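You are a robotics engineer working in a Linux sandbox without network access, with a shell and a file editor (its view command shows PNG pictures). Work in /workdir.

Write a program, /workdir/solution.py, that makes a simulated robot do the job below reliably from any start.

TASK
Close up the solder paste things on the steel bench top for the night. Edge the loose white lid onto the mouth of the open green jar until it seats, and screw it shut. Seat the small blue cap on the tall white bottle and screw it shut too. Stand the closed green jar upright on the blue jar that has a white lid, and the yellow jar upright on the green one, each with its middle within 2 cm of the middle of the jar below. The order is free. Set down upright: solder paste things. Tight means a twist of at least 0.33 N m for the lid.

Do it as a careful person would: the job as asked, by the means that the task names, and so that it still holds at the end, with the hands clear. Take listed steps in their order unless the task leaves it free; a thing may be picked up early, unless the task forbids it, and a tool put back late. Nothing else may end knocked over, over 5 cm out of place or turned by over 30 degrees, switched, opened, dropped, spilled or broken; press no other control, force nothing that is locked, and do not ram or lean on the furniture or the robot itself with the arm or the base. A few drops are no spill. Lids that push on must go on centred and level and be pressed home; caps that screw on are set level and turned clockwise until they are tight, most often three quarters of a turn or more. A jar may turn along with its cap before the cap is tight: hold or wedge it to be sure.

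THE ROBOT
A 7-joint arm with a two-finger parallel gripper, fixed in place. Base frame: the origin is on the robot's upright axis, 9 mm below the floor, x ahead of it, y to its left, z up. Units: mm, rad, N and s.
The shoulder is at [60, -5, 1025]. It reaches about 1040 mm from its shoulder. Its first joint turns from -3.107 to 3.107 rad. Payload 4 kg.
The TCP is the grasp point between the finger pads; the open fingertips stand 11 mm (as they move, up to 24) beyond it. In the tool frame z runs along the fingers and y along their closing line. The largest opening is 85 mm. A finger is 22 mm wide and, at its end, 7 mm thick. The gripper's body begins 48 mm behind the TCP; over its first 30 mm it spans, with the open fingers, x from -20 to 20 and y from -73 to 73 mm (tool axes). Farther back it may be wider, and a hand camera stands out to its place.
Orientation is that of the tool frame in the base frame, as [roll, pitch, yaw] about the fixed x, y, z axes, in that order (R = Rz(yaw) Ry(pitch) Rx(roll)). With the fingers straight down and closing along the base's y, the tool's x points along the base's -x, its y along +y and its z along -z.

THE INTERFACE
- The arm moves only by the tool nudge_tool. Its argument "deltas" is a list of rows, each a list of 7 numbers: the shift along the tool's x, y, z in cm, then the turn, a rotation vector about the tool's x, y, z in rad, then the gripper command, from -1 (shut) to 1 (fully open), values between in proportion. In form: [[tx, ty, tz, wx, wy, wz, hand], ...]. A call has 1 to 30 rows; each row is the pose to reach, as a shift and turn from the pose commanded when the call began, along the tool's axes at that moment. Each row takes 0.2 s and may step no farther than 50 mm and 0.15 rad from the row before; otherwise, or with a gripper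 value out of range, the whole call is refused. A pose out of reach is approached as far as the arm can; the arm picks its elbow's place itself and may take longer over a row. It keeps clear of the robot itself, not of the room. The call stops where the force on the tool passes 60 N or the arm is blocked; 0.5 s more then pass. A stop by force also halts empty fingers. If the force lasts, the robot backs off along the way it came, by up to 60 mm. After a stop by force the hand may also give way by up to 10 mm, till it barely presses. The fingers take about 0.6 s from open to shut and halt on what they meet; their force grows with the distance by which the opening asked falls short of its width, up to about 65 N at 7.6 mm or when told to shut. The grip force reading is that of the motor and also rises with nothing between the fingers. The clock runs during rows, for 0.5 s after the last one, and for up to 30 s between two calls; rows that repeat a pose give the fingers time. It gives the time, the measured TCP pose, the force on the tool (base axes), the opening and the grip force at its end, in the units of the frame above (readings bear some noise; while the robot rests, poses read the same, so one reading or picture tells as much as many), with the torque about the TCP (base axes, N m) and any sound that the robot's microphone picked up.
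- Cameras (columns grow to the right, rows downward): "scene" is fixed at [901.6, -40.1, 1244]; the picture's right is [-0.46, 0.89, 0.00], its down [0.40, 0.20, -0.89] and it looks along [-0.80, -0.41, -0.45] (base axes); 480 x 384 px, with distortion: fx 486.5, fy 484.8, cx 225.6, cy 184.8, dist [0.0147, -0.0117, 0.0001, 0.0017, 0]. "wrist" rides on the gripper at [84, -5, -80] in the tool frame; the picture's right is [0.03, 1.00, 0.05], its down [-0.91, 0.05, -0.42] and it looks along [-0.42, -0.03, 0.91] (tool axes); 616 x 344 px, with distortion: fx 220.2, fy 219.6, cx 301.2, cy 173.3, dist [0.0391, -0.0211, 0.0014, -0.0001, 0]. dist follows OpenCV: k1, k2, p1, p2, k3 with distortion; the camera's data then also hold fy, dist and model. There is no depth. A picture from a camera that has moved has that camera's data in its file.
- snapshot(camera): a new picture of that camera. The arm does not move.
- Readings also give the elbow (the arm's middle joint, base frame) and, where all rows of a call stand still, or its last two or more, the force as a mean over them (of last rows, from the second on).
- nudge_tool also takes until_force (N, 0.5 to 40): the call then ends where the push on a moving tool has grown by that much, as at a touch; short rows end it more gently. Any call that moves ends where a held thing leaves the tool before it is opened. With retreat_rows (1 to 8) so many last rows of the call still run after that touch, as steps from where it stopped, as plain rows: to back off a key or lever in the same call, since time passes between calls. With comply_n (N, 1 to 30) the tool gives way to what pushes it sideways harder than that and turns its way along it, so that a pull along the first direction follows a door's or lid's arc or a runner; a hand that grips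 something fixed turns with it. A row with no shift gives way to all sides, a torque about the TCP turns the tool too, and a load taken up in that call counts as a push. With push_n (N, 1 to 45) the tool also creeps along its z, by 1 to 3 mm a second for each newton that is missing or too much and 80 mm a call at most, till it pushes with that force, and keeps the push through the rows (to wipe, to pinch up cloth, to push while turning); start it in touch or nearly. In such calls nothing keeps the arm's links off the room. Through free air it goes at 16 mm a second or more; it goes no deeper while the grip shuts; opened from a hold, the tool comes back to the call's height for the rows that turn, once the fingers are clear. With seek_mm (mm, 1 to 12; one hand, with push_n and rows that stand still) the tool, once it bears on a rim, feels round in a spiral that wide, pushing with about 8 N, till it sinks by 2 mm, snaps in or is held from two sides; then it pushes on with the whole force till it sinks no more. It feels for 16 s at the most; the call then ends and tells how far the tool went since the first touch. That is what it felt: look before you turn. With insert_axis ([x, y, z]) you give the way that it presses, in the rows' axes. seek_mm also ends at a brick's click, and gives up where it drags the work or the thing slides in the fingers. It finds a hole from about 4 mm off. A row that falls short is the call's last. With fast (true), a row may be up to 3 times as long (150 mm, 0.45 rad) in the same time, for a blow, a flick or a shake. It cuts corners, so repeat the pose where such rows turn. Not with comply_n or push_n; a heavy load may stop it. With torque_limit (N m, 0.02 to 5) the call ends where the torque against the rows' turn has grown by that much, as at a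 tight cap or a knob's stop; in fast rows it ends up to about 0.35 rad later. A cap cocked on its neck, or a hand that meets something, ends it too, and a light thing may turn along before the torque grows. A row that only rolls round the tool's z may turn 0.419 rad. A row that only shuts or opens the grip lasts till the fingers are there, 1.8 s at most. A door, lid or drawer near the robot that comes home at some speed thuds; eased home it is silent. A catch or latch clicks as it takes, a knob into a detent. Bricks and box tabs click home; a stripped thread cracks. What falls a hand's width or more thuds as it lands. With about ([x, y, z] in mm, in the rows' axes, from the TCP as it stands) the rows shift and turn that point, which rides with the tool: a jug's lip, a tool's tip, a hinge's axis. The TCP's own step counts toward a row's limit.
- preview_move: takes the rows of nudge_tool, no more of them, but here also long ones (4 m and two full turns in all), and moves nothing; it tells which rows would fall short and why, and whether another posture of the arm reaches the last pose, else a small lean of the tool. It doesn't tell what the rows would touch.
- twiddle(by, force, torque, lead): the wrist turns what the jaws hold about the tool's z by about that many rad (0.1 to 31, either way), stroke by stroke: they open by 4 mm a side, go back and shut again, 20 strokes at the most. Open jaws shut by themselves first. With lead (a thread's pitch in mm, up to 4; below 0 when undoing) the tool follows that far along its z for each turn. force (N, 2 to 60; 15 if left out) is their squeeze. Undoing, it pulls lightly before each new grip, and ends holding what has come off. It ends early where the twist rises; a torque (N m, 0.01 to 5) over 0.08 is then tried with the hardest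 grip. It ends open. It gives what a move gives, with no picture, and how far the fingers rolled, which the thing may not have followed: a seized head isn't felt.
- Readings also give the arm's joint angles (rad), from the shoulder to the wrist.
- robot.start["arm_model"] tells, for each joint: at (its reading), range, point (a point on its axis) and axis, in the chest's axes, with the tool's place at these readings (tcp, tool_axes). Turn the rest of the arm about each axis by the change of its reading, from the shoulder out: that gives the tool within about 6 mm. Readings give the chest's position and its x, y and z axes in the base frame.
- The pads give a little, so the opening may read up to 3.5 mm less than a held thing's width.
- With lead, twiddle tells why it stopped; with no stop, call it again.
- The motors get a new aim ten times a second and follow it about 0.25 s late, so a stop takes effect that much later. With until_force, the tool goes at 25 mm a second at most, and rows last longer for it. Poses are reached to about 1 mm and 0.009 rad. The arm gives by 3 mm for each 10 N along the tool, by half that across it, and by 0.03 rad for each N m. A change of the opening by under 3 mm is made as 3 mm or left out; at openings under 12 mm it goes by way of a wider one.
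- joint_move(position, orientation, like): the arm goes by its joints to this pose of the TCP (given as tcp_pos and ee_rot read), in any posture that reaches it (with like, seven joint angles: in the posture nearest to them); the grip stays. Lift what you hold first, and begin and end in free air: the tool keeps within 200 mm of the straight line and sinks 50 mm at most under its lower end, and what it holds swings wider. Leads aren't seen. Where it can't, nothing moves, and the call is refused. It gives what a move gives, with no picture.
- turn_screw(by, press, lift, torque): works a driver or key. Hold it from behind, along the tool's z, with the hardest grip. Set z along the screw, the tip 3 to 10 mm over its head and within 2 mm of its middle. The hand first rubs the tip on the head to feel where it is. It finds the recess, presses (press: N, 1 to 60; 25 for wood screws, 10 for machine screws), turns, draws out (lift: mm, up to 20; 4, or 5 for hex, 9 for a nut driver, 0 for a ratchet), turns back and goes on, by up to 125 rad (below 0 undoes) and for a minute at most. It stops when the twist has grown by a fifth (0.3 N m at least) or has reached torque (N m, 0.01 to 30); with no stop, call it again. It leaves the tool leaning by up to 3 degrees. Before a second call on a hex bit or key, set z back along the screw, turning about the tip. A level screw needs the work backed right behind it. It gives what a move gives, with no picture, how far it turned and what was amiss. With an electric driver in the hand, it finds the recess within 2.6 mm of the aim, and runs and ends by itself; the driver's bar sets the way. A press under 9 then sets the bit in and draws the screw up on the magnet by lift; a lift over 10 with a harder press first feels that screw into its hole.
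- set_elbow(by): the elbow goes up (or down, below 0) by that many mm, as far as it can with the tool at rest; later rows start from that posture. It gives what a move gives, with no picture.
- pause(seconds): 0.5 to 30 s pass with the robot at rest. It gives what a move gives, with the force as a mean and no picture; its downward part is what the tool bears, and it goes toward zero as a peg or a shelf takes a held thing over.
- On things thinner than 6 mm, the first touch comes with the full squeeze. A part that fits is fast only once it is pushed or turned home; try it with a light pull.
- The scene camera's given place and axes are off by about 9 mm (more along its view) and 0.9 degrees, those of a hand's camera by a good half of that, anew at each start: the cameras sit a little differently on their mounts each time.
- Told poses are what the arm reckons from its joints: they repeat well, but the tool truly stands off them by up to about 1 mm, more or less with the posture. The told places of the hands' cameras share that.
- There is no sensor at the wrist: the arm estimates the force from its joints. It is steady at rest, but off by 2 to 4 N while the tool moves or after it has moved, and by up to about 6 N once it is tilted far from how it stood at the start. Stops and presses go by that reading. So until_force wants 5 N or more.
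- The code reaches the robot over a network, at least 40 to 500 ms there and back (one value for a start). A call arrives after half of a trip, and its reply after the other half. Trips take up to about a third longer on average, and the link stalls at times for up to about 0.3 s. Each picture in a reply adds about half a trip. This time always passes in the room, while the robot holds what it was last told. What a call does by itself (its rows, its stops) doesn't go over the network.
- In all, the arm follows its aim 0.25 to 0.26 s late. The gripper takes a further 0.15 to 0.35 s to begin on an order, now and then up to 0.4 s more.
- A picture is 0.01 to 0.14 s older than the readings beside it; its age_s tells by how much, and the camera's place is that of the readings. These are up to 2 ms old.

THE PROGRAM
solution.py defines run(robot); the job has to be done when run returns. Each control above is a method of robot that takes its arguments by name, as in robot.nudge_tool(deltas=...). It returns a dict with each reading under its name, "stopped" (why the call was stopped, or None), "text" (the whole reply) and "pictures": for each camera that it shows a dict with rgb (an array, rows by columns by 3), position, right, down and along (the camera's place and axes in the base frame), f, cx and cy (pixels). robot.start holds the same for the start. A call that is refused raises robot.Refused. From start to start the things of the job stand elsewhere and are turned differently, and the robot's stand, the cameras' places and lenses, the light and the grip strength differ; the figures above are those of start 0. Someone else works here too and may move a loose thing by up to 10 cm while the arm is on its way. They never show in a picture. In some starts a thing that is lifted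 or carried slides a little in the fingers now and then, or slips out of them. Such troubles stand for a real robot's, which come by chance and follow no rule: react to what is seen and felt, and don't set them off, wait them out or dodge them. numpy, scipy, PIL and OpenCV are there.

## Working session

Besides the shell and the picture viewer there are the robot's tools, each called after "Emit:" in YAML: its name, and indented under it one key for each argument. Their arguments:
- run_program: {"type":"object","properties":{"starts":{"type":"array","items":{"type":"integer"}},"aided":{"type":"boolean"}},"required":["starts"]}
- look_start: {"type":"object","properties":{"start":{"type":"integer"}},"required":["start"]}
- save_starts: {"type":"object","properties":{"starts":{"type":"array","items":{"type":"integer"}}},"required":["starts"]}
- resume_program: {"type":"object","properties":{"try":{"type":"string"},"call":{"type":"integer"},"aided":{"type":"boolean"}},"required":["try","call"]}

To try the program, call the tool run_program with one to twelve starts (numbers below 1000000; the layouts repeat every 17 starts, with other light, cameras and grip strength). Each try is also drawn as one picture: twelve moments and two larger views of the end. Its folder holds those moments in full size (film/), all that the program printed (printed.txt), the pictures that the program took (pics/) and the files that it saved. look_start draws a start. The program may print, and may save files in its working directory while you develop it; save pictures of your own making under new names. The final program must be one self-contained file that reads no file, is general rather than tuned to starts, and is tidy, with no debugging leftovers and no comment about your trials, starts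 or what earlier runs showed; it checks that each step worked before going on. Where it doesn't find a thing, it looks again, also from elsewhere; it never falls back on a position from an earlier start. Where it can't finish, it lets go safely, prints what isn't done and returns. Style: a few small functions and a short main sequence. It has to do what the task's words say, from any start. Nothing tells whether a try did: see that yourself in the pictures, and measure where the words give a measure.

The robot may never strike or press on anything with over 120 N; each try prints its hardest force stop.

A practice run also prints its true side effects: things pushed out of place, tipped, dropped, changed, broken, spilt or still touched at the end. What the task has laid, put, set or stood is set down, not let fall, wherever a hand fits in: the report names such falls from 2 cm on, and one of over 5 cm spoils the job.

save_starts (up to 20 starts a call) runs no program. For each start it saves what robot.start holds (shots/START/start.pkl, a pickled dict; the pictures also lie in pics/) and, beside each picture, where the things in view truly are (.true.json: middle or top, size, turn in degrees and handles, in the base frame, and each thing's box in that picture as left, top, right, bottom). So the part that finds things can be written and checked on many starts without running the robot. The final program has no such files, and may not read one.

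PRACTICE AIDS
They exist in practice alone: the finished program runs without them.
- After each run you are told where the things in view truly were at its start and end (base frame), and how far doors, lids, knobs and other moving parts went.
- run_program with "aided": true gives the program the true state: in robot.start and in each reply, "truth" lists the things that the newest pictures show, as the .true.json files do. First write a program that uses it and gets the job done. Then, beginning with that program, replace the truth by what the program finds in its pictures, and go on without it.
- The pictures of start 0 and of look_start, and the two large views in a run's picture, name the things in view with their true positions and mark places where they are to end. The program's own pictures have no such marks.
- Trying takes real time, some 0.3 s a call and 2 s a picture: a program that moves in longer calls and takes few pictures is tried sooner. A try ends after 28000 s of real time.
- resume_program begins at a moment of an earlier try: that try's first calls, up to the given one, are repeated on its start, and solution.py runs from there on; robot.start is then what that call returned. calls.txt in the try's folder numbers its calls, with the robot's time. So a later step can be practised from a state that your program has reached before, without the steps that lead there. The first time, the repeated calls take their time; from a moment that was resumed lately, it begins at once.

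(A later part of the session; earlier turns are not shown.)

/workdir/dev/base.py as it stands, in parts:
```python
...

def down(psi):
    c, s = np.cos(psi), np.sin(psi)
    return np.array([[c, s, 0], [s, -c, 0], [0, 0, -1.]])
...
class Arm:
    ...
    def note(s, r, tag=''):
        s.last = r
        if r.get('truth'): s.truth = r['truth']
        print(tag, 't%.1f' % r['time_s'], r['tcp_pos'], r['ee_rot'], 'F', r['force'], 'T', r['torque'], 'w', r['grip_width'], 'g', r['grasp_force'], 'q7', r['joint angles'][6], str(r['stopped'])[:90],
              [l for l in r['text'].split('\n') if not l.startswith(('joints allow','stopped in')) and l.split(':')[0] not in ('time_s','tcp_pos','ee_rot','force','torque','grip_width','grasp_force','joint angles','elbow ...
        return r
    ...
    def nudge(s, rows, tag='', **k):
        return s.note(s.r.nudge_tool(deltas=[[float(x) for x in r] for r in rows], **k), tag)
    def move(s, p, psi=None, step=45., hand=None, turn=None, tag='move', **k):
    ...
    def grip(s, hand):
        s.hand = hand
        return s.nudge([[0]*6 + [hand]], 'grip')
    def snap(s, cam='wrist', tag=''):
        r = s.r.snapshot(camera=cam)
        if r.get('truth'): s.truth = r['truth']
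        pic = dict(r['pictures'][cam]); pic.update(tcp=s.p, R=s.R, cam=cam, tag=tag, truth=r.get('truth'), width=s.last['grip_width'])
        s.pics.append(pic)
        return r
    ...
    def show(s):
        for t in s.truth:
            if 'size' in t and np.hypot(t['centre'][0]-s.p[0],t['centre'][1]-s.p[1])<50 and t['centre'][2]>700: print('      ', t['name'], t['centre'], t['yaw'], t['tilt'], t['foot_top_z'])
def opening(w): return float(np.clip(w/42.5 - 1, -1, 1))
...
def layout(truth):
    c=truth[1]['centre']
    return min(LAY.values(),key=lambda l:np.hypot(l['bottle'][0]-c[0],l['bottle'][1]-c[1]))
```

Emit:
run_program:
  starts: [2,19,36,10,12]
  aided: true

```text
start 2: the program ran to its end; ended at 67 s after 35 calls; force stops 0; side effects: none; picture: runs/007_start2/film.png
truly, at the start (base frame, mm): solder paste jar middle [414.0, -301.0, 801.0], turned -125.0 degrees; alcohol bottle middle [428.0, -567.0, 864.0], turned 67.0 degrees; solder paste jar middle [585.0, -63.0, 801.0], turned -158.0 degrees; solder paste jar middle [670.0, 38.0, 801.0], turned 65.0 degrees; lid middle [585.0, -63.0, 832.0], turned -158.0 degrees; lid middle [388.0, -216.0, 777.0], turned 51.0 degrees; lid middle [509.0, -273.0, 773.0], turned 6.0 degrees; lid middle [670.0, 38.0, 832.0], turned 65.0 degrees; paste mixer start button middle [708.0, -183.0, 817.0], slid to -0.0 (shut 0.0, open 4.0); viscometer spindle middle [607.0, -505.0, 1006.0], turned to 0.0 degrees (shut 0.0, open 360.0)
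truly, at the end (base frame, mm): solder paste jar middle [414.0, -301.0, 801.0], turned -113.0 degrees; alcohol bottle middle [428.0, -567.0, 864.0], turned 67.0 degrees; solder paste jar middle [585.0, -63.0, 801.0], turned -158.0 degrees; solder paste jar middle [670.0, 38.0, 801.0], turned 65.0 degrees; lid middle [388.0, -216.0, 777.0], turned 51.0 degrees; lid middle [509.0, -273.0, 773.0], turned 6.0 degrees; viscometer power switch middle [538.0, -446.0, 811.0], turned to 0.0 degrees (shut 0.0, open 90.0); spatulas drawer middle [490.0, -253.0, 605.0], slid to 0.0 (shut 0.0, open 352.0); paste spatula middle [397.0, -187.0, 585.0], turned -120.0 degrees; lid middle [585.0, -63.0, 832.0], turned -158.0 degrees; viscometer spindle middle [607.0, -505.0, 1006.0], turned to 0.0 degrees (shut 0.0, open 360.0); paste mixer start button middle [708.0, -183.0, 817.0], slid to -0.0 (shut 0.0, open 4.0); paste mixer time dial middle [766.0, -106.0, 811.0], turned to 0.0 degrees (shut 0.0, open 180.0); viscometer head middle [641.0, -538.0, 1098.0], slid to 0.0 (shut 0.0, open 54.0); lid middle [670.0, 38.0, 832.0], turned 65.0 degrees
truly, parts that move: paste mixer start button slides from 0 (shut) to 4 (open) mm: -0 at the start, -0 to -0 on the way, -0 at the end; viscometer spindle turns from 0 (shut) to 360 (open) degrees: 0 at the start, 0 to 0 on the way, 0 at the end; viscometer power switch turns from 0 (shut) to 90 (open) degrees: 0 at the start, 0 to 0 on the way, 0 at the end; viscometer head slides from 0 (shut) to 54 (open) mm: 0 at the start, 0 to 0 on the way, 0 at the end; spatulas drawer slides from 0 (shut) to 352 (open) mm: 0 at the start, 0 to 0 on the way, 0 at the end; paste mixer time dial turns from 0 (shut) to 180 (open) degrees: 0 at the start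, 0 to 0 on the way, 0 at the end
.754] F [-6.3, 3.1, 46.6] T [0.98, 0.73, 0.26] w 47.2 g 41.1 q7 -1.684 None ['mean force: [-4.56, 0.94, 33.1]']
lim0.43 t39.3 [424.8, -311.3, 840.1] [-3.122, 0.036, 3.138] F [-2.7, 0.0, 44.3] T [0.57, 0.02, 0.47] w 48.5 g 40.9 q7 -1.997 None []
unpush t41.4 [418.9, -305.8, 842.0] [-3.138, 0.02, 3.129] F [0.6, -3.3, 2.5] T [0.44, -0.12, 0.14] w 46.8 g 40.8 q7 -2.007 None ['mean force: [0.76, -3.23, 10.56]']
push t43.5 [420.1, -307.0, 841.7] [-3.138, 0.027, 3.129] F [-8.4, 5.7, 44.3] T [0.39, 0.2, 0.16] w 47.2 g 40.8 q7 -2.0 None ['mean force: [-6.34, 3.32, 33.4]']
lim0.48 t47.2 [425.1, -309.7, 840.4] [-3.115, 0.028, -2.768] F [-2.7, 2.1, 45.6] T [0.28, -0.21, -0.19] w 48.0 g 40.5 q7 -1.686 None []
more t48.8 [425.0, -309.6, 840.2] [-3.11, 0.028, -2.764] F [-3.4, 2.4, 49.4] T [0.48, -0.25, 0.05] w 48.5 g 40.9 q7 -1.684 None []
turn1 t50.4 [425.6, -311.4, 839.2] [-3.112, 0.033, -2.894] F [-0.7, -1.3, 48.0] T [0.27, 0.1, 0.49] w 49.2 g 40.2 q7 -1.784 None []
turn1 t51.8 [425.5, -312.0, 838.2] [-3.114, 0.04, -3.044] F [-2.0, -1.7, 49.3] T [0.44, 0.11, 0.48] w 49.5 g 40.9 q7 -1.899 None []
turn-1 t53.3 [425.7, -311.2, 837.3] [-3.11, 0.033, -2.918] F [-0.9, -0.3, 47.8] T [0.42, 0.29, -0.17] w 50.5 g 40.7 q7 -1.799 None []
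turn-1 t54.8 [425.3, -310.7, 836.7] [-3.107, 0.031, -2.766] F [-0.4, -0.2, 42.2] T [-0.03, -0.08, -0.08] w 50.8 g 40.9 q7 -1.674 None []
unpush t56.9 [419.7, -306.6, 838.0] [-3.127, 0.019, -2.754] F [1.0, -2.4, 1.3] T [0.43, 0.1, 0.15] w 50.0 g 41.2 q7 -1.669 None ['mean force: [1.41, -2.55, 10.16]']
move t58.6 [413.1, -299.3, 853.8] [3.14, 0.0, -2.756] F [-0.6, -2.3, -7.1] T [0.33, -0.14, 0.08] w 46.8 g 40.8 q7 -1.702 None []
weigh t60.4 [413.3, -299.4, 854.2] [3.14, 0.0, -2.756] F [-0.6, -2.5, -7.4] T [0.36, -0.14, 0.08] w 46.8 g 40.5 q7 -1.702 None ['mean force: [-0.61, -2.51, -7.34]']
move t62.2 [414.3, -300.4, 842.4] [3.14, 0.0, -2.754] F [-0.6, -1.5, -6.3] T [0.24, -0.06, 0.15] w 46.8 g 40.5 q7 -1.689 stopped in row 1: the force on the tool changed by as much as was asked; the commanded pos []
grip t63.8 [414.4, -300.6, 842.5] [3.14, 0.0, -2.754] F [-0.1, -2.0, -0.8] T [0.31, -0.02, 0.12] w 85.2 g 0.0 q7 -1.689 None ['mean force: [-0.39, -1.72, -2.18]']
move t64.9 [413.4, -301.3, 856.2] [3.14, 0.0, -2.756] F [-1.2, -1.7, -1.3] T [0.38, -0.23, 0.08] w 85.2 g 0.0 q7 -1.698 None []
empty t66.8 [413.5, -301.4, 855.7] [3.14, 0.0, -2.754] F [-1.1, -1.5, -1.3] T [0.37, -0.23, 0.08] w 85.2 g 0.1 q7 -1.698 None ['mean force: [-1.2, -1.62, -1.32]']

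start 19: the program ran to its end; ended at 60 s after 35 calls; force stops 0; side effects: none; picture: runs/007_start19/film.png
truly, at the start (base frame, mm): solder paste jar middle [414.0, -301.0, 801.0], turned -125.0 degrees; alcohol bottle middle [428.0, -567.0, 864.0], turned 67.0 degrees; solder paste jar middle [585.0, -63.0, 801.0], turned -158.0 degrees; solder paste jar middle [670.0, 38.0, 801.0], turned 65.0 degrees; lid middle [585.0, -63.0, 832.0], turned -158.0 degrees; lid middle [388.0, -216.0, 777.0], turned 51.0 degrees; lid middle [670.0, 38.0, 832.0], turned 65.0 degrees; lid middle [509.0, -273.0, 773.0], turned 6.0 degrees; paste mixer start button middle [708.0, -183.0, 817.0], slid to -0.0 (shut 0.0, open 4.0)
truly, at the end (base frame, mm): solder paste jar middle [324.0, -282.0, 801.0], turned -126.0 degrees; alcohol bottle middle [428.0, -567.0, 864.0], turned 67.0 degrees; solder paste jar middle [585.0, -63.0, 801.0], turned -158.0 degrees; solder paste jar middle [670.0, 38.0, 801.0], turned 65.0 degrees; lid middle [388.0, -216.0, 777.0], turned 51.0 degrees; lid middle [509.0, -273.0, 773.0], turned 6.0 degrees; viscometer power switch middle [538.0, -446.0, 811.0], turned to 0.0 degrees (shut 0.0, open 90.0); spatulas drawer middle [490.0, -253.0, 605.0], slid to 0.0 (shut 0.0, open 352.0); lid middle [585.0, -63.0, 832.0], turned -158.0 degrees; viscometer spindle middle [607.0, -505.0, 1006.0], turned to 0.0 degrees (shut 0.0, open 360.0); paste mixer start button middle [708.0, -183.0, 817.0], slid to -0.0 (shut 0.0, open 4.0); paste mixer time dial middle [766.0, -106.0, 811.0], turned to 0.0 degrees (shut 0.0, open 180.0); viscometer head middle [641.0, -538.0, 1098.0], slid to 0.0 (shut 0.0, open 54.0); lid middle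 [670.0, 38.0, 832.0], turned 65.0 degrees
truly, parts that move: paste mixer start button slides from 0 (shut) to 4 (open) mm: -0 at the start, -0 to -0 on the way, -0 at the end; viscometer spindle turns from 0 (shut) to 360 (open) degrees: 0 at the start, 0 to 0 on the way, 0 at the end; viscometer power switch turns from 0 (shut) to 90 (open) degrees: 0 at the start, 0 to 0 on the way, 0 at the end; viscometer head slides from 0 (shut) to 54 (open) mm: 0 at the start, 0 to 0 on the way, 0 at the end; spatulas drawer slides from 0 (shut) to 352 (open) mm: 0 at the start, 0 to 0 on the way, 0 at the end; paste mixer time dial turns from 0 (shut) to 180 (open) degrees: 0 at the start, 0 to 0 on the way, 0 at the end
2, -0.02] w 0.0 g 42.5 q7 -2.105 None ['mean force: [0.68, -1.24, 0.89]']
push t31.3 [414.5, -301.8, 790.1] [3.138, 0.002, 2.953] F [-8.3, 7.1, 45.6] T [0.5, 0.39, 0.01] w 0.0 g 42.3 q7 -2.101 None ['mean force: [-6.28, 5.14, 34.91]']
lim0.43 t35.5 [414.3, -305.5, 790.0] [3.141, 0.005, 2.557] F [-7.5, 3.4, 44.0] T [0.25, 0.52, 0.31] w 0.0 g 43.0 q7 -2.414 None []
unpush t37.4 [414.2, -302.6, 790.2] [3.142, 0.002, 2.552] F [0.7, -1.4, 0.9] T [0.15, 0.0, 0.08] w 0.0 g 42.4 q7 -2.421 None ['mean force: [-0.23, -1.28, 7.99]']
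push t39.3 [414.2, -302.7, 790.1] [3.138, 0.002, 2.552] F [-9.1, 7.0, 46.5] T [0.41, 0.37, 0.13] w 0.0 g 42.7 q7 -2.417 None ['mean force: [-6.73, 4.62, 33.55]']
lim0.48 t42.7 [415.9, -301.6, 790.1] [3.136, 0.002, 2.944] F [-7.7, 6.3, 44.7] T [0.6, 0.13, -0.37] w 0.0 g 42.7 q7 -2.103 None []
more t44.2 [415.9, -301.6, 790.1] [3.135, 0.002, 2.944] F [-9.5, 7.9, 52.6] T [0.63, 0.2, -0.35] w 0.0 g 43.2 q7 -2.101 None []
turn1 t45.4 [416.0, -302.7, 789.8] [3.14, 0.004, 2.81] F [-8.3, 6.5, 51.7] T [0.4, 0.42, 0.2] w 0.0 g 42.2 q7 -2.206 None []
turn1 t46.6 [415.6, -304.5, 789.9] [3.134, 0.003, 2.66] F [-8.5, 4.7, 52.9] T [0.57, 0.5, 0.14] w 0.0 g 42.7 q7 -2.321 None []
turn-1 t47.9 [416.4, -303.2, 790.0] [3.141, 0.002, 2.793] F [-6.6, 6.5, 51.9] T [0.51, 0.3, -0.24] w 0.0 g 42.7 q7 -2.222 None []
turn-1 t49.1 [417.1, -302.0, 789.9] [3.14, 0.005, 2.942] F [-6.0, 7.7, 51.6] T [0.68, 0.52, -0.25] w 0.0 g 42.5 q7 -2.096 None []
unpush t51.0 [415.6, -301.5, 790.2] [3.14, 0.007, 2.953] F [1.8, -2.8, 1.2] T [0.54, -0.01, 0.04] w 0.0 g 42.5 q7 -2.086 None ['mean force: [0.86, -0.95, 10.58]']
move t52.0 [413.1, -301.4, 855.4] [3.141, -0.007, 2.951] F [2.8, 0.9, -1.1] T [-0.12, 0.25, 0.02] w 0.0 g 42.5 q7 -2.166 None []
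weigh t53.7 [413.1, -301.7, 855.2] [3.141, -0.009, 2.951] F [2.2, 0.2, -0.8] T [0.01, 0.19, 0.01] w 0.0 g 43.0 q7 -2.168 None ['mean force: [2.26, 0.25, -0.76]']
move t55.1 [414.2, -300.6, 835.6] [-3.138, 0.0, 2.951] F [0.8, -0.1, 0.2] T [0.02, -0.01, 0.02] w 0.0 g 42.4 q7 -2.142 None []
grip t56.8 [414.2, -300.5, 835.9] [-3.138, 0.002, 2.951] F [0.8, -0.2, 0.1] T [0.04, -0.01, 0.01] w 85.0 g 0.0 q7 -2.142 None ['mean force: [0.79, -0.15, 0.12]']
move t57.8 [414.8, -301.8, 856.7] [3.138, 0.0, 2.951] F [-1.3, -1.7, -1.2] T [0.24, -0.32, -0.12] w 85.0 g 0.1 q7 -2.161 None []
empty t59.5 [414.6, -301.6, 856.2] [3.138, -0.002, 2.951] F [-1.1, -1.6, -0.8] T [0.21, -0.3, -0.12] w 85.0 g 0.0 q7 -2.161 None ['mean force: [-1.06, -1.57, -0.74]']

start 36: the program ran to its end; ended at 65 s after 35 calls; force stops 0; side effects: none; picture: runs/007_start36/film.png
truly, at the start (base frame, mm): solder paste jar middle [414.0, -301.0, 801.0], turned -125.0 degrees; alcohol bottle middle [428.0, -567.0, 864.0], turned 67.0 degrees; solder paste jar middle [585.0, -63.0, 801.0], turned -158.0 degrees; solder paste jar middle [670.0, 38.0, 801.0], turned 65.0 degrees
truly, at the end (base frame, mm): solder paste jar middle [412.0, -302.0, 801.0], turned -110.0 degrees; alcohol bottle middle [428.0, -567.0, 864.0], turned 67.0 degrees; solder paste jar middle [585.0, -63.0, 801.0], turned -158.0 degrees; solder paste jar middle [670.0, 38.0, 801.0], turned 65.0 degrees; lid middle [388.0, -216.0, 777.0], turned 51.0 degrees; lid middle [509.0, -273.0, 773.0], turned 6.0 degrees; viscometer power switch middle [538.0, -446.0, 811.0], turned to 0.0 degrees (shut 0.0, open 90.0); spatulas drawer middle [490.0, -253.0, 605.0], slid to 0.0 (shut 0.0, open 352.0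); paste spatula middle [397.0, -187.0, 585.0], turned -120.0 degrees; lid middle [585.0, -63.0, 832.0], turned -158.0 degrees; viscometer spindle middle [607.0, -505.0, 1006.0], turned to 0.0 degrees (shut 0.0, open 360.0); paste mixer start button middle [708.0, -183.0, 817.0], slid to -0.0 (shut 0.0, open 4.0); paste mixer time dial middle [766.0, -106.0, 811.0], turned to 0.0 degrees (shut 0.0, open 180.0); viscometer head middle [641.0, -538.0, 1098.0], slid to 0.0 (shut 0.0, open 54.0); lid middle [670.0, 38.0, 832.0], turned 65.0 degrees
truly, parts that move: viscometer spindle turns from 0 (shut) to 360 (open) degrees: 0 at the start, 0 to 0 on the way, 0 at the end; viscometer power switch turns from 0 (shut) to 90 (open) degrees: 0 at the start, 0 to 0 on the way, 0 at the end; viscometer head slides from 0 (shut) to 54 (open) mm: 0 at the start, 0 to 0 on the way, 0 at the end; paste mixer start button slides from 0 (shut) to 4 (open) mm: -0 at the start, -0 to -0 on the way, -0 at the end; spatulas drawer slides from 0 (shut) to 352 (open) mm: 0 at the start, 0 to 0 on the way, 0 at the end; paste mixer time dial turns from 0 (shut) to 180 (open) degrees: 0 at the start, 0 to 0 on the way, 0 at the end
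4] T [-0.17, 0.33, 0.16] w 47.2 g 59.5 q7 -2.114 None ['mean force: [-4.72, 3.08, 33.32]']
lim0.43 t40.1 [423.8, -303.8, 841.4] [-3.131, 0.021, -3.089] F [0.6, 6.1, 42.7] T [-0.21, 0.3, -0.14] w 47.6 g 59.1 q7 -2.416 None []
unpush t42.1 [419.2, -302.2, 841.2] [-3.133, 0.011, -3.092] F [2.9, -2.3, 1.1] T [0.37, -0.06, 0.12] w 47.2 g 59.7 q7 -2.416 None ['mean force: [2.72, -1.88, 9.24]']
push t44.2 [419.7, -302.4, 841.5] [-3.131, 0.011, -3.092] F [-7.3, 2.2, 40.7] T [0.83, 0.21, 0.14] w 47.2 g 59.9 q7 -2.412 None ['mean force: [-4.67, 3.51, 33.09]']
lim0.48 t46.6 [421.5, -303.7, 841.5] [-3.128, 0.009, -2.698] F [-3.3, -0.1, 42.5] T [1.13, 0.56, 0.27] w 47.6 g 60.0 q7 -2.086 None []
more t48.2 [421.9, -303.8, 841.3] [-3.127, 0.012, -2.695] F [-5.7, 5.9, 51.2] T [-0.26, 0.25, 0.12] w 47.6 g 59.7 q7 -2.08 None []
turn1 t49.6 [423.1, -304.1, 841.2] [-3.122, 0.018, -2.838] F [-3.4, 1.0, 46.5] T [0.87, 0.29, 0.18] w 47.6 g 59.5 q7 -2.19 None []
turn1 t51.0 [424.4, -305.2, 841.1] [-3.124, 0.024, -2.992] F [-0.5, 7.0, 48.7] T [-0.34, 0.18, -0.17] w 47.6 g 59.7 q7 -2.306 None []
turn-1 t52.5 [425.0, -304.7, 841.0] [-3.121, 0.023, -2.848] F [0.6, 3.6, 51.0] T [1.23, 0.26, -0.06] w 48.0 g 59.2 q7 -2.19 None []
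turn-1 t53.9 [425.9, -304.3, 840.8] [-3.121, 0.021, -2.702] F [-1.8, 6.2, 51.7] T [-0.32, -0.14, 0.01] w 48.0 g 59.4 q7 -2.086 None []
unpush t55.9 [418.0, -302.2, 841.1] [-3.131, 0.011, -2.698] F [0.6, -1.1, -0.5] T [0.17, -0.13, 0.1] w 47.6 g 60.1 q7 -2.077 None ['mean force: [2.84, -0.6, 10.54]']
move t57.1 [413.6, -300.8, 855.3] [3.138, -0.007, -2.698] F [-1.7, -0.8, -5.4] T [0.07, -0.03, -0.12] w 47.6 g 59.3 q7 -2.075 None []
weigh t59.0 [413.7, -300.9, 855.3] [3.14, -0.007, -2.698] F [-1.7, -0.8, -5.4] T [0.07, -0.03, -0.12] w 47.6 g 59.5 q7 -2.077 None ['mean force: [-1.7, -0.77, -5.41]']
move t60.8 [414.1, -301.5, 841.5] [3.14, -0.007, -2.698] F [-1.2, -0.9, -4.7] T [0.14, -0.06, 0.09] w 47.6 g 59.7 q7 -2.075 stopped in row 1: the force on the tool changed by as much as was asked; the commanded pos []
grip t62.2 [414.5, -300.9, 841.7] [3.14, -0.007, -2.698] F [-1.1, -0.3, -0.1] T [0.0, -0.04, 0.0] w 85.2 g 0.1 q7 -2.075 None ['mean force: [-1.43, -0.66, -1.12]']
move t63.2 [413.3, -300.3, 855.7] [3.14, 0.002, -2.698] F [-1.3, -0.4, -0.3] T [0.21, -0.11, 0.06] w 85.2 g 0.2 q7 -2.061 None []
empty t65.1 [414.0, -301.3, 855.6] [3.14, 0.002, -2.698] F [-1.2, -0.3, -0.6] T [0.19, -0.06, 0.13] w 85.2 g 0.0 q7 -2.061 None ['mean force: [-1.22, -0.28, -0.59]']

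start 10: the program ran to its end; ended at 58 s after 35 calls; force stops 0; side effects: none; picture: runs/007_start10/film.png
truly, at the start (base frame, mm): solder paste jar middle [604.0, -138.0, 872.0], turned -76.0 degrees; alcohol bottle middle [297.0, -502.0, 939.0], turned -105.0 degrees; solder paste jar middle [661.0, -2.0, 872.0], turned -151.0 degrees; solder paste jar middle [748.0, 63.0, 872.0], turned 24.0 degrees; lid middle [432.0, -173.0, 846.0], turned -4.0 degrees; lid middle [561.0, -251.0, 842.0], turned 26.0 degrees; lid middle [661.0, -2.0, 905.0], turned -151.0 degrees; paste mixer start button middle [703.0, -225.0, 888.0], slid to -0.0 (shut 0.0, open 4.0); viscometer spindle middle [562.0, -557.0, 1091.0], turned to 0.0 degrees (shut 0.0, open 360.0); viscometer power switch middle [495.0, -487.0, 882.0], turned to 0.0 degrees (shut 0.0, open 90.0)
truly, at the end (base frame, mm): solder paste jar middle [603.0, -138.0, 872.0], turned -71.0 degrees; alcohol bottle middle [297.0, -502.0, 939.0], turned -105.0 degrees; solder paste jar middle [661.0, -2.0, 872.0], turned -151.0 degrees; solder paste jar middle [748.0, 63.0, 872.0], turned 24.0 degrees; paste mixer start button middle [703.0, -225.0, 888.0], slid to -0.0 (shut 0.0, open 4.0); lid middle [561.0, -251.0, 842.0], turned 26.0 degrees; lid middle [661.0, -2.0, 905.0], turned -151.0 degrees; paste mixer time dial middle [773.0, -148.0, 882.0], turned to 0.0 degrees (shut 0.0, open 180.0); lid middle [432.0, -173.0, 846.0], turned -4.0 degrees; lid middle [748.0, 63.0, 905.0], turned 24.0 degrees; paste mixer power switch middle [847.0, -77.0, 882.0], turned to 0.0 degrees (shut 0.0, open 90.0); paste mixer lid middle [877.0, -257.0, 1051.0], turned to -0.0 degrees (shut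 0.0, open 85.0); spatulas drawer middle [464.0, -276.0, 662.0], slid to 0.0 (shut 0.0, open 376.0); paste spatula middle [391.0, -272.0, 641.0], turned 37.0 degrees; viscometer power switch middle [495.0, -487.0, 882.0], turned to 0.0 degrees (shut 0.0, open 90.0)
truly, parts that move: paste mixer start button slides from 0 (shut) to 4 (open) mm: -0 at the start, -0 to -0 on the way, -0 at the end; viscometer spindle turns from 0 (shut) to 360 (open) degrees: 0 at the start, 0 to 0 on the way, 0 at the end; viscometer power switch turns from 0 (shut) to 90 (open) degrees: 0 at the start, 0 to 0 on the way, 0 at the end; paste mixer time dial turns from 0 (shut) to 180 (open) degrees: 0 at the start, 0 to 0 on the way, 0 at the end; paste mixer lid turns from 0 (shut) to 85 (open) degrees: -0 at the start, -0 to -0 on the way, -0 at the end; paste mixer power switch turns from 0 (shut) to 90 (open) degrees: 0 at the start, 0 to 0 on the way, 0 at the end; spatulas drawer slides from 0 (shut) to 376 (open) mm: 0 at the start, 0 to 0 on the way, 0 at the end
3] T [0.37, 0.18, 0.2] w 50.0 g 80.8 q7 -2.066 None ['mean force: [-10.18, 1.51, 30.17]']
lim0.43 t34.9 [609.2, -140.0, 915.2] [-3.142, 0.026, -2.946] F [-2.6, 5.3, 41.9] T [-0.22, 0.2, -0.16] w 50.0 g 81.4 q7 -2.416 None []
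unpush t36.8 [605.2, -138.4, 915.5] [-3.138, 0.009, -2.951] F [0.8, -1.3, 1.9] T [0.27, -0.65, -0.02] w 50.0 g 81.3 q7 -2.428 None ['mean force: [0.67, -0.43, 11.44]']
push t38.7 [604.7, -138.8, 915.2] [-3.138, 0.018, -2.948] F [-11.7, 1.0, 45.3] T [0.87, 0.25, -0.12] w 50.0 g 81.2 q7 -2.419 None ['mean force: [-8.13, 2.88, 30.18]']
lim0.48 t41.3 [608.8, -139.0, 915.2] [-3.141, 0.017, -2.553] F [-6.7, 7.4, 49.5] T [-0.16, -0.28, 0.13] w 50.0 g 81.7 q7 -2.07 None []
more t42.8 [608.8, -138.8, 915.1] [-3.136, 0.024, -2.548] F [-3.1, 0.8, 51.5] T [1.48, 0.54, 0.2] w 50.0 g 81.6 q7 -2.063 None []
turn1 t44.1 [609.4, -139.9, 915.0] [-3.138, 0.03, -2.692] F [-2.7, 6.3, 51.3] T [-0.69, -0.1, 0.16] w 50.0 g 82.6 q7 -2.183 None []
turn1 t45.4 [609.8, -140.4, 914.8] [-3.14, 0.03, -2.843] F [-2.2, 5.9, 49.8] T [-0.29, 0.09, -0.13] w 50.0 g 81.4 q7 -2.318 None []
turn-1 t46.7 [611.1, -139.9, 915.0] [-3.138, 0.028, -2.702] F [1.8, 2.1, 49.7] T [0.87, 0.45, -0.21] w 50.4 g 82.1 q7 -2.196 None []
turn-1 t48.0 [612.2, -138.2, 914.9] [-3.138, 0.025, -2.557] F [1.1, 3.5, 53.7] T [-0.15, -0.22, -0.04] w 50.4 g 82.4 q7 -2.072 None []
unpush t49.8 [604.3, -138.3, 914.9] [-3.14, 0.009, -2.552] F [1.5, 2.3, 1.1] T [0.23, -0.38, 0.18] w 50.0 g 82.0 q7 -2.07 None ['mean force: [3.73, 1.92, 13.78]']
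move t50.8 [603.3, -138.8, 928.5] [3.14, -0.01, -2.552] F [-1.4, 1.4, -5.2] T [-0.19, -0.05, 0.01] w 50.0 g 81.9 q7 -2.084 None []
weigh t52.5 [603.7, -138.6, 929.0] [3.14, -0.009, -2.552] F [-1.3, 1.3, -5.7] T [-0.14, -0.03, -0.05] w 50.0 g 82.3 q7 -2.084 None ['mean force: [-1.09, 1.27, -5.61]']
move t54.1 [604.0, -138.0, 915.2] [3.14, -0.007, -2.55] F [-1.5, 0.9, -4.3] T [-0.04, -0.27, 0.08] w 50.0 g 81.2 q7 -2.077 stopped in row 1: the force on the tool changed by as much as was asked; the commanded pos []
grip t55.4 [604.0, -138.2, 915.3] [3.141, -0.007, -2.55] F [-0.9, 1.1, -0.3] T [-0.09, -0.18, -0.06] w 85.1 g 0.0 q7 -2.077 None ['mean force: [-1.26, 0.93, -1.08]']
move t56.2 [603.9, -138.1, 929.2] [-3.141, 0.002, -2.55] F [-1.1, -0.5, -0.5] T [0.24, -0.21, 0.05] w 85.1 g 0.0 q7 -2.079 None []
empty t57.9 [603.9, -138.0, 929.0] [-3.141, 0.002, -2.55] F [-1.1, -0.4, -0.5] T [0.22, -0.21, 0.05] w 85.1 g 0.2 q7 -2.079 None ['mean force: [-1.11, -0.43, -0.49]']

start 12: the program ran to its end; ended at 61 s after 35 calls; force stops 0; side effects: bench paste tipped; picture: runs/007_start12/film.png
truly, at the start (base frame, mm): solder paste jar middle [488.0, -274.0, 868.0], turned -116.0 degrees; alcohol bottle middle [318.0, -435.0, 936.0], turned 154.0 degrees; solder paste jar middle [572.0, -145.0, 868.0], turned -146.0 degrees; solder paste jar middle [676.0, -57.0, 868.0], turned 22.0 degrees; lid middle [325.0, -301.0, 841.0], turned -6.0 degrees; lid middle [467.0, -376.0, 838.0], turned -12.0 degrees; viscometer power switch middle [462.0, -537.0, 878.0], turned to 0.0 degrees (shut 0.0, open 90.0); viscometer spindle middle [525.0, -612.0, 1088.0], turned to 0.0 degrees (shut 0.0, open 360.0)
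truly, at the end (base frame, mm): solder paste jar middle [570.0, -325.0, 864.0], turned -151.0 degrees; alcohol bottle middle [318.0, -435.0, 936.0], turned 154.0 degrees; solder paste jar middle [572.0, -145.0, 868.0], turned -146.0 degrees; solder paste jar middle [676.0, -57.0, 868.0], turned 22.0 degrees; lid middle [467.0, -376.0, 838.0], turned -12.0 degrees; lid middle [572.0, -145.0, 901.0], turned -146.0 degrees; lid middle [325.0, -301.0, 841.0], turned -6.0 degrees; paste mixer start button middle [689.0, -287.0, 884.0], slid to -0.0 (shut 0.0, open 4.0); viscometer power switch middle [462.0, -537.0, 878.0], turned to 0.0 degrees (shut 0.0, open 90.0); spatulas drawer middle [445.0, -323.0, 656.0], slid to 0.0 (shut 0.0, open 380.0); paste mixer time dial middle [764.0, -214.0, 878.0], turned to -0.0 degrees (shut 0.0, open 180.0); lid middle [676.0, -57.0, 901.0], turned 22.0 degrees; paste spatula middle [364.0, -239.0, 634.0], turned -129.0 degrees; paste mixer lid middle [862.0, -330.0, 1049.0], turned to -0.0 degrees (shut 0.0, open 85.0)
truly, parts that move: viscometer power switch turns from 0 (shut) to 90 (open) degrees: 0 at the start, 0 to 0 on the way, 0 at the end; viscometer spindle turns from 0 (shut) to 360 (open) degrees: 0 at the start, 0 to 0 on the way, 0 at the end; paste mixer start button slides from 0 (shut) to 4 (open) mm: -0 at the start, -0 to -0 on the way, -0 at the end; paste mixer time dial turns from 0 (shut) to 180 (open) degrees: -0 at the start, -0 to -0 on the way, -0 at the end; paste mixer lid turns from 0 (shut) to 85 (open) degrees: -0 at the start, -0 to -0 on the way, -0 at the end; viscometer head slides from 0 (shut) to 59 (open) mm: 0 at the start, 0 to 0 on the way, 0 at the end; paste mixer power switch turns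 from 0 (shut) to 90 (open) degrees: 0 at the start, 0 to 0 on the way, 0 at the end; spatulas drawer slides from 0 (shut) to 380 (open) mm: 0 at the start, 0 to 0 on the way, 0 at the end
81 None ['mean force: [1.38, 0.98, 1.14]']
push t32.5 [489.4, -272.9, 853.7] [-3.128, 0.002, -2.779] F [-13.3, 7.2, 44.7] T [0.21, 0.34, 0.02] w 0.0 g 60.6 q7 -2.279 None ['mean force: [-9.12, 5.04, 29.55]']
lim0.43 t36.1 [490.3, -276.2, 853.7] [-3.123, 0.003, 3.112] F [-9.3, 2.0, 43.5] T [0.04, 0.46, 0.12] w 0.0 g 60.5 q7 -2.592 None []
unpush t38.0 [489.7, -272.8, 853.8] [-3.133, 0.0, 3.107] F [0.8, -0.8, 1.1] T [-0.14, 0.11, -0.04] w 0.0 g 60.9 q7 -2.59 None ['mean force: [-0.83, -1.18, 9.33]']
push t40.0 [489.7, -272.8, 853.7] [-3.131, 0.002, 3.107] F [-11.2, 7.5, 45.1] T [0.09, 0.56, -0.02] w 0.0 g 60.7 q7 -2.587 None ['mean force: [-7.91, 5.22, 31.91]']
lim0.48 t43.6 [489.8, -269.6, 853.7] [-3.131, 0.002, -2.787] F [-8.8, 10.0, 43.6] T [0.34, 0.68, -0.4] w 0.0 g 60.7 q7 -2.26 None []
more t45.1 [489.8, -269.5, 853.7] [-3.129, 0.004, -2.787] F [-10.6, 10.8, 50.2] T [0.35, 0.76, -0.39] w 0.0 g 60.7 q7 -2.26 None []
turn1 t46.4 [490.2, -270.9, 853.7] [-3.129, 0.003, -2.915] F [-11.3, 9.9, 48.1] T [0.1, 0.66, 0.08] w 0.0 g 60.5 q7 -2.361 None []
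turn1 t47.8 [490.6, -272.7, 853.9] [-3.133, 0.004, -3.067] F [-11.2, 7.7, 50.1] T [0.15, 0.73, 0.23] w 0.0 g 60.2 q7 -2.477 None []
turn-1 t49.1 [490.5, -271.4, 853.6] [-3.132, 0.003, -2.939] F [-11.5, 10.2, 50.7] T [0.03, 0.64, -0.43] w 0.0 g 60.2 q7 -2.37 None []
turn-1 t50.4 [490.7, -270.1, 853.7] [-3.131, 0.002, -2.787] F [-11.8, 13.8, 50.1] T [-0.18, 0.49, -0.55] w 0.0 g 60.7 q7 -2.26 None []
unpush t52.3 [489.4, -272.6, 854.4] [-3.135, 0.003, -2.775] F [-2.6, 2.0, -0.4] T [-0.35, -0.4, 0.0] w 0.0 g 60.2 q7 -2.239 None ['mean force: [-1.86, 4.9, 11.29]']
move t53.6 [487.9, -274.0, 925.8] [-3.141, 0.0, -2.777] F [0.9, 1.2, 1.2] T [-0.31, 0.14, -0.01] w 0.0 g 60.4 q7 -2.218 None []
weigh t55.4 [488.0, -273.8, 925.0] [3.14, -0.002, -2.777] F [-0.7, 1.5, 1.1] T [-0.33, -0.1, 0.01] w 0.0 g 60.5 q7 -2.22 None ['mean force: [-0.62, 1.47, 0.93]']
move t56.9 [488.3, -273.9, 905.1] [3.14, -0.002, -2.777] F [-0.1, 1.4, 0.1] T [-0.17, -0.03, 0.01] w 0.0 g 60.6 q7 -2.218 None []
grip t58.6 [488.0, -273.7, 904.7] [3.14, -0.002, -2.777] F [0.2, 2.4, -0.1] T [-0.31, 0.06, 0.04] w 85.2 g 0.0 q7 -2.218 None ['mean force: [0.28, 2.21, -0.2]']
move t59.6 [488.3, -274.4, 925.2] [-3.14, 0.002, -2.777] F [0.5, -0.4, 0.0] T [0.1, 0.06, -0.05] w 85.2 g 0.1 q7 -2.215 None []
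empty t61.3 [488.2, -274.8, 925.6] [-3.138, 0.002, -2.777] F [0.6, 0.8, 0.7] T [-0.1, 0.11, -0.07] w 85.2 g 0.0 q7 -2.213 None ['mean force: [0.62, 0.7, 0.92]']
```

```bash
cd /workdir; for s in 2 36 10; do echo == $s; sed -n '3,17p' runs/007_start$s/printed.txt | sed "s/\['mean.*//" | cut -c1-175; done; echo == 12; head -4 runs/007_start12/printed.txt | cut -c1-170
```

```text
== 2
move t5.9 [413.9, -302.0, 847.3] [3.14, 0.006, -3.0] F [1.0, 0.1, -1.4] T [0.02, 0.2, 0.08] w 70.5 g 0.1 q7 -1.923 None []
grip t8.1 [414.1, -301.8, 847.3] [3.141, 0.006, -3.0] F [1.2, -0.2, -1.3] T [0.02, 0.19, 0.1] w 47.2 g 40.3 q7 -1.925 None 
push t10.1 [416.6, -303.4, 841.7] [-3.14, 0.016, -2.999] F [-5.0, 5.7, 43.7] T [0.28, 0.42, 0.19] w 46.8 g 39.9 q7 -1.908 None 
turn1 t11.6 [419.0, -305.7, 841.2] [-3.135, 0.024, 3.14] F [-1.1, 3.6, 44.6] T [0.6, 0.25, 0.46] w 47.5 g 40.8 q7 -2.021 None []
turn1 t13.1 [420.1, -307.0, 840.6] [-3.136, 0.024, 2.988] F [-1.7, -0.8, 45.6] T [0.54, 0.0, 0.5] w 48.0 g 40.7 q7 -2.143 None []
turn1 t14.6 [419.8, -307.4, 840.2] [-3.138, 0.03, 2.838] F [-1.4, -2.7, 44.2] T [0.72, -0.07, 0.3] w 48.0 g 40.6 q7 -2.262 None []
turn-1 t16.1 [419.8, -306.8, 839.9] [-3.138, 0.028, 2.97] F [0.0, -1.5, 43.0] T [0.63, 0.16, -0.18] w 48.5 g 40.5 q7 -2.15 None []
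turn-1 t17.6 [420.0, -306.7, 839.4] [-3.133, 0.026, 3.122] F [0.4, 0.8, 42.3] T [-0.09, 0.22, -0.07] w 48.8 g 40.6 q7 -2.03 None []
turn-1 t19.0 [420.3, -306.7, 838.5] [-3.13, 0.024, -3.011] F [0.6, 1.6, 43.9] T [0.42, 0.44, -0.13] w 49.2 g 41.1 q7 -1.906 None []
unpush t21.1 [414.9, -302.3, 840.6] [3.138, 0.009, -3.002] F [1.0, -2.4, 3.7] T [0.43, 0.0, 0.05] w 47.5 g 40.6 q7 -1.906 None 
push t23.1 [415.7, -302.9, 840.8] [3.14, 0.014, -3.004] F [-6.9, 4.7, 45.9] T [0.84, 0.3, 0.14] w 47.5 g 40.5 q7 -1.901 None 
lim0.33 t24.9 [418.6, -304.6, 842.2] [-3.138, 0.019, 3.124] F [-0.8, 0.8, 7.1] T [0.11, 0.27, 0.02] w 46.8 g 40.0 q7 -2.025 stopped in row 5: the torque grew by the amount ask
unpush t27.0 [419.3, -305.2, 842.0] [-3.138, 0.019, 3.124] F [0.5, -0.2, 1.4] T [-0.03, 0.13, 0.0] w 46.8 g 40.6 q7 -2.026 None 
push t29.1 [421.0, -306.9, 841.9] [-3.138, 0.028, 3.124] F [-5.9, 5.5, 45.8] T [0.38, 0.39, 0.06] w 47.2 g 40.9 q7 -2.018 None 
lim0.38 t31.9 [425.2, -309.9, 840.6] [-3.118, 0.031, -2.761] F [-0.9, 1.9, 44.0] T [0.25, 0.07, -0.07] w 48.0 g 41.2 q7 -1.688 None []
== 36
move t6.2 [414.2, -300.9, 846.5] [-3.14, -0.007, -3.002] F [-0.7, -0.8, -0.5] T [-0.06, 0.13, 0.01] w 70.4 g 0.1 q7 -2.44 None []
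grip t8.3 [414.2, -300.7, 846.4] [-3.14, -0.007, -3.002] F [-0.5, -0.7, -0.6] T [-0.09, -0.01, -0.03] w 47.2 g 59.3 q7 -2.44 None 
push t10.3 [414.5, -300.8, 846.1] [-3.14, 0.0, -2.997] F [-11.1, 7.6, 46.2] T [0.45, 0.34, 0.15] w 47.2 g 59.3 q7 -2.428 None 
turn1 t11.8 [418.4, -301.1, 843.7] [-3.131, 0.009, -3.136] F [-4.9, 5.1, 39.2] T [0.12, 0.26, 0.37] w 47.2 g 58.3 q7 -2.539 None []
turn1 t13.2 [420.4, -302.5, 842.3] [-3.133, 0.015, 2.99] F [-4.2, 1.3, 39.6] T [0.84, -0.11, 0.32] w 46.8 g 58.3 q7 -2.656 None []
turn1 t14.6 [421.4, -303.9, 842.2] [-3.138, 0.021, 2.836] F [-0.8, 4.4, 42.3] T [-0.1, 0.1, 0.2] w 47.2 g 58.3 q7 -2.768 None []
turn-1 t16.0 [422.7, -303.9, 842.0] [-3.133, 0.024, 2.982] F [0.0, -0.5, 42.7] T [1.0, 0.19, 0.05] w 47.2 g 58.8 q7 -2.648 None []
turn-1 t17.4 [423.6, -304.0, 842.2] [-3.131, 0.022, 3.131] F [0.4, -0.3, 41.5] T [0.98, -0.16, 0.02] w 47.2 g 58.3 q7 -2.525 None []
turn-1 t18.9 [424.7, -303.4, 841.8] [-3.131, 0.017, -3.004] F [1.9, 1.3, 45.1] T [0.83, -0.08, -0.15] w 47.2 g 59.2 q7 -2.407 None []
unpush t20.9 [415.9, -301.1, 841.8] [-3.135, 0.0, -3.002] F [2.2, -0.3, 1.5] T [0.02, -0.13, 0.17] w 47.2 g 59.0 q7 -2.403 None 
push t22.9 [416.4, -301.1, 841.8] [-3.135, -0.002, -3.002] F [-5.3, 3.4, 42.6] T [0.92, 0.42, -0.02] w 47.2 g 58.7 q7 -2.402 None 
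lim0.33 t24.4 [416.4, -301.4, 841.9] [-3.14, 0.003, -3.093] F [-1.5, 2.2, 5.2] T [0.21, 0.16, 0.04] w 47.2 g 58.4 q7 -2.457 stopped in row 3: the torque grew by the amount ask
unpush t26.4 [416.8, -301.7, 841.9] [-3.14, 0.001, -3.093] F [-1.6, 1.0, 0.8] T [0.22, 0.3, 0.02] w 47.2 g 59.2 q7 -2.457 None 
push t28.4 [417.8, -302.0, 841.6] [-3.136, 0.009, -3.089] F [-12.1, 4.8, 42.3] T [1.1, 0.25, 0.37] w 47.2 g 59.7 q7 -2.45 None 
lim0.38 t32.1 [422.2, -304.0, 841.5] [-3.133, 0.009, -2.697] F [-6.2, 7.2, 48.1] T [0.05, 0.24, -0.08] w 47.2 g 59.7 q7 -2.124 None []
== 10
move t4.1 [604.6, -138.2, 920.0] [-3.138, -0.002, -2.553] F [-0.8, 0.3, 1.4] T [0.11, -0.16, 0.0] w 70.5 g 0.1 q7 -2.101 None []
grip t6.1 [604.4, -138.2, 919.7] [-3.14, -0.004, -2.553] F [-0.2, 0.4, 1.3] T [0.15, -0.19, 0.01] w 50.7 g 86.0 q7 -2.101 None 
push t7.9 [605.1, -138.4, 919.5] [-3.138, 0.007, -2.553] F [-11.2, 5.9, 44.6] T [-0.2, 0.01, 0.2] w 50.7 g 87.2 q7 -2.094 None 
turn1 t9.2 [607.6, -138.5, 919.0] [-3.131, 0.023, -2.695] F [-7.1, 3.9, 44.3] T [0.83, 0.13, 0.14] w 50.7 g 85.9 q7 -2.215 None []
turn1 t10.4 [609.2, -138.4, 918.6] [-3.131, 0.026, -2.843] F [-2.3, 1.7, 41.4] T [0.76, 0.28, 0.23] w 50.4 g 85.3 q7 -2.346 None []
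turn1 t11.7 [610.2, -138.6, 918.0] [-3.139, 0.033, -2.993] F [-1.4, 4.0, 43.4] T [0.66, 0.32, -0.06] w 50.4 g 83.4 q7 -2.471 None []
turn-1 t12.9 [611.4, -138.9, 917.9] [-3.138, 0.033, -2.857] F [-1.2, 6.0, 44.4] T [-0.27, -0.43, -0.06] w 50.4 g 82.6 q7 -2.349 None []
turn-1 t14.2 [611.8, -138.3, 917.4] [-3.137, 0.033, -2.703] F [1.2, 4.8, 48.3] T [0.86, 0.36, -0.18] w 50.4 g 82.4 q7 -2.215 None []
turn-1 t15.4 [613.0, -137.3, 916.6] [-3.135, 0.033, -2.557] F [-0.1, 6.4, 44.6] T [-0.13, -0.66, 0.07] w 50.4 g 81.8 q7 -2.086 None []
unpush t17.3 [606.0, -138.2, 917.1] [-3.133, 0.012, -2.553] F [2.2, 2.0, 2.4] T [0.22, -0.45, 0.16] w 50.4 g 80.2 q7 -2.089 None 
push t19.1 [605.6, -138.7, 916.7] [-3.129, 0.017, -2.552] F [-8.6, 2.0, 43.3] T [0.81, 0.72, 0.13] w 50.0 g 81.6 q7 -2.084 None 
lim0.33 t21.8 [609.7, -139.1, 916.2] [-3.137, 0.03, -2.947] F [-4.1, 7.6, 45.9] T [-0.27, 0.02, 0.07] w 50.0 g 81.4 q7 -2.423 None []
unpush t23.7 [605.5, -139.7, 916.3] [-3.138, 0.013, -2.951] F [2.2, 0.7, 2.4] T [-0.13, -0.5, 0.08] w 50.0 g 80.7 q7 -2.431 None 
push t25.5 [604.6, -139.5, 915.9] [-3.138, 0.024, -2.95] F [-12.5, 4.9, 45.6] T [-0.08, -0.04, 0.06] w 50.0 g 81.1 q7 -2.423 None 
lim0.38 t27.8 [609.8, -140.8, 915.8] [-3.133, 0.021, -2.561] F [-1.7, 1.0, 41.7] T [0.78, -0.14, -0.03] w 50.0 g 80.8 q7 -2.082 None []
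== 12
move t2.8 [487.7, -273.9, 1090.1] [3.136, -0.002, -2.873] F [1.4, -0.4, 0.0] T [-0.03, 0.15, 0.04] w 70.4 g 0.1 q7 -2.361 None []
move t4.3 [490.1, -277.2, 917.6] [-3.133, 0.004, -2.864] F [2.8, -1.4, 3.5] T [-0.56, -0.14, 0.09] w 70.7 g 3.5 q7 -2.382 None []
move t6.2 [487.4, -271.9, 914.6] [3.136, 0.002, -2.873] F [1.1, -0.5, 0.8] T [0.07, 0.22, 0.1] w 70.4 g 0.0 q7 -2.388 None []
grip t7.9 [487.4, -271.9, 914.5] [3.136, 0.002, -2.873] F [1.3, -0.5, 0.6] T [0.05, 0.26, 0.09] w 0.0 g 60.3 q7 -2.388 None ['mean force: [1.22, -0.53, 0.69]']
```

View /workdir/runs/007_start12/film.png

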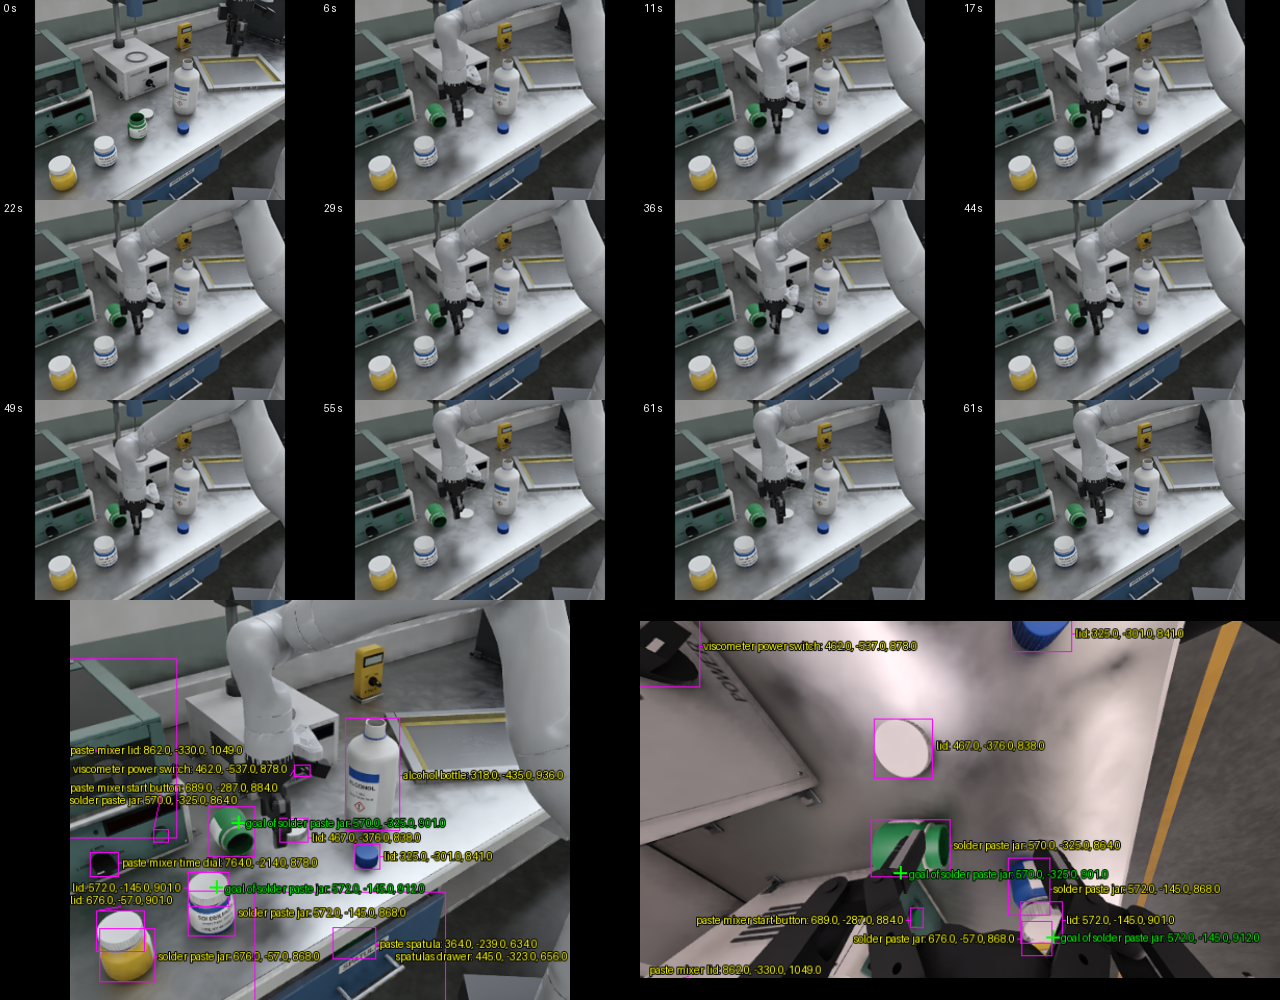

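```bash
cd /workdir; python3 - <<'E'
p='/workdir/dev/base.py'; t=open(p).read()
t=t.replace("def down(psi):","""LOG=open('log.txt','w')
_print=print
def print(*a): _print(*a,file=LOG,flush=True)
def down(psi):""",1).replace("('joints allow','stopped in')","('joints allow','stopped in','mean force')")
t+='''
def where(a, kind):
    a.snap(); T = a.truth
    if kind in ('green','bottle','blue','yellow'): t = T[('green','bottle','blue','yellow').index(kind)]
    else: t = [t for t in T if t['name']=='lid' and t['foot_top_z'][0] < T[1]['foot_top_z'][0]+5 and (t['size'][2]>18)==(kind=='cap')][0]
    return t['centre'][:2]+t['foot_top_z']+[t['size'][0]]
def still(a, n, tag, **k): return a.nudge([[0]*6+[a.hand]]*n, tag, **k)
def roll(a, by, n, tag, **k): return a.nudge([[0,0,0,0,0,by*j/n,a.hand] for j in range(1,n+1)], tag, **k)
'''
open(p,'w').write(t)
E
cat > dev/e4.py <<'E'
def run(robot):
    a = Arm(robot)
    L = layout(a.truth); lid, g = L['lid'], L['green']; z0 = g[2]
    psi = -2.8
    a.move([*lid[:2], z0+260], psi, hand=opening(80))
    a.move([*lid[:2], z0+80], psi); lid = where(a,'lid')
    a.move([*lid[:2], z0+50], psi)
    a.move([*lid[:2], z0+23.5], psi)
    a.grip(-1); h = a.p[2]-z0
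    a.move([*lid[:2], z0+130], psi)
    psi=-1.7
    a.move([*g[:2], z0+130], psi); g = where(a,'green')
    a.move([*g[:2], g[3]+h+8], psi)
    a.move([*g[:2], g[3]+h-20], psi, until_force=8)
    p = a.p
    def regrip():
        a.grip(opening(lid[4]+14)); a.move(p, psi); a.move(p, psi); a.grip(-1)
    for i in range(3):
        still(a, 3, 'push', push_n=15)
        roll(a, 1.5, 5, 'cw', push_n=15, torque_limit=.2)
        still(a, 4, 'unpush', push_n=1); a.snap(); a.show()
        regrip()
    print('READY')
    still(a, 10, 'push', push_n=45, comply_n=1)
    still(a, 10, 'push', push_n=45, comply_n=1); a.snap(); a.show()
    for i in range(5):
        roll(a, .1, 2, 'cw', push_n=45)
    a.snap(); a.show()
    still(a, 10, 'unpush', push_n=1, comply_n=1); a.snap(); a.show()
E
cat dev/base.py dev/e4.py > solution.py
```

```text
(no output)
```

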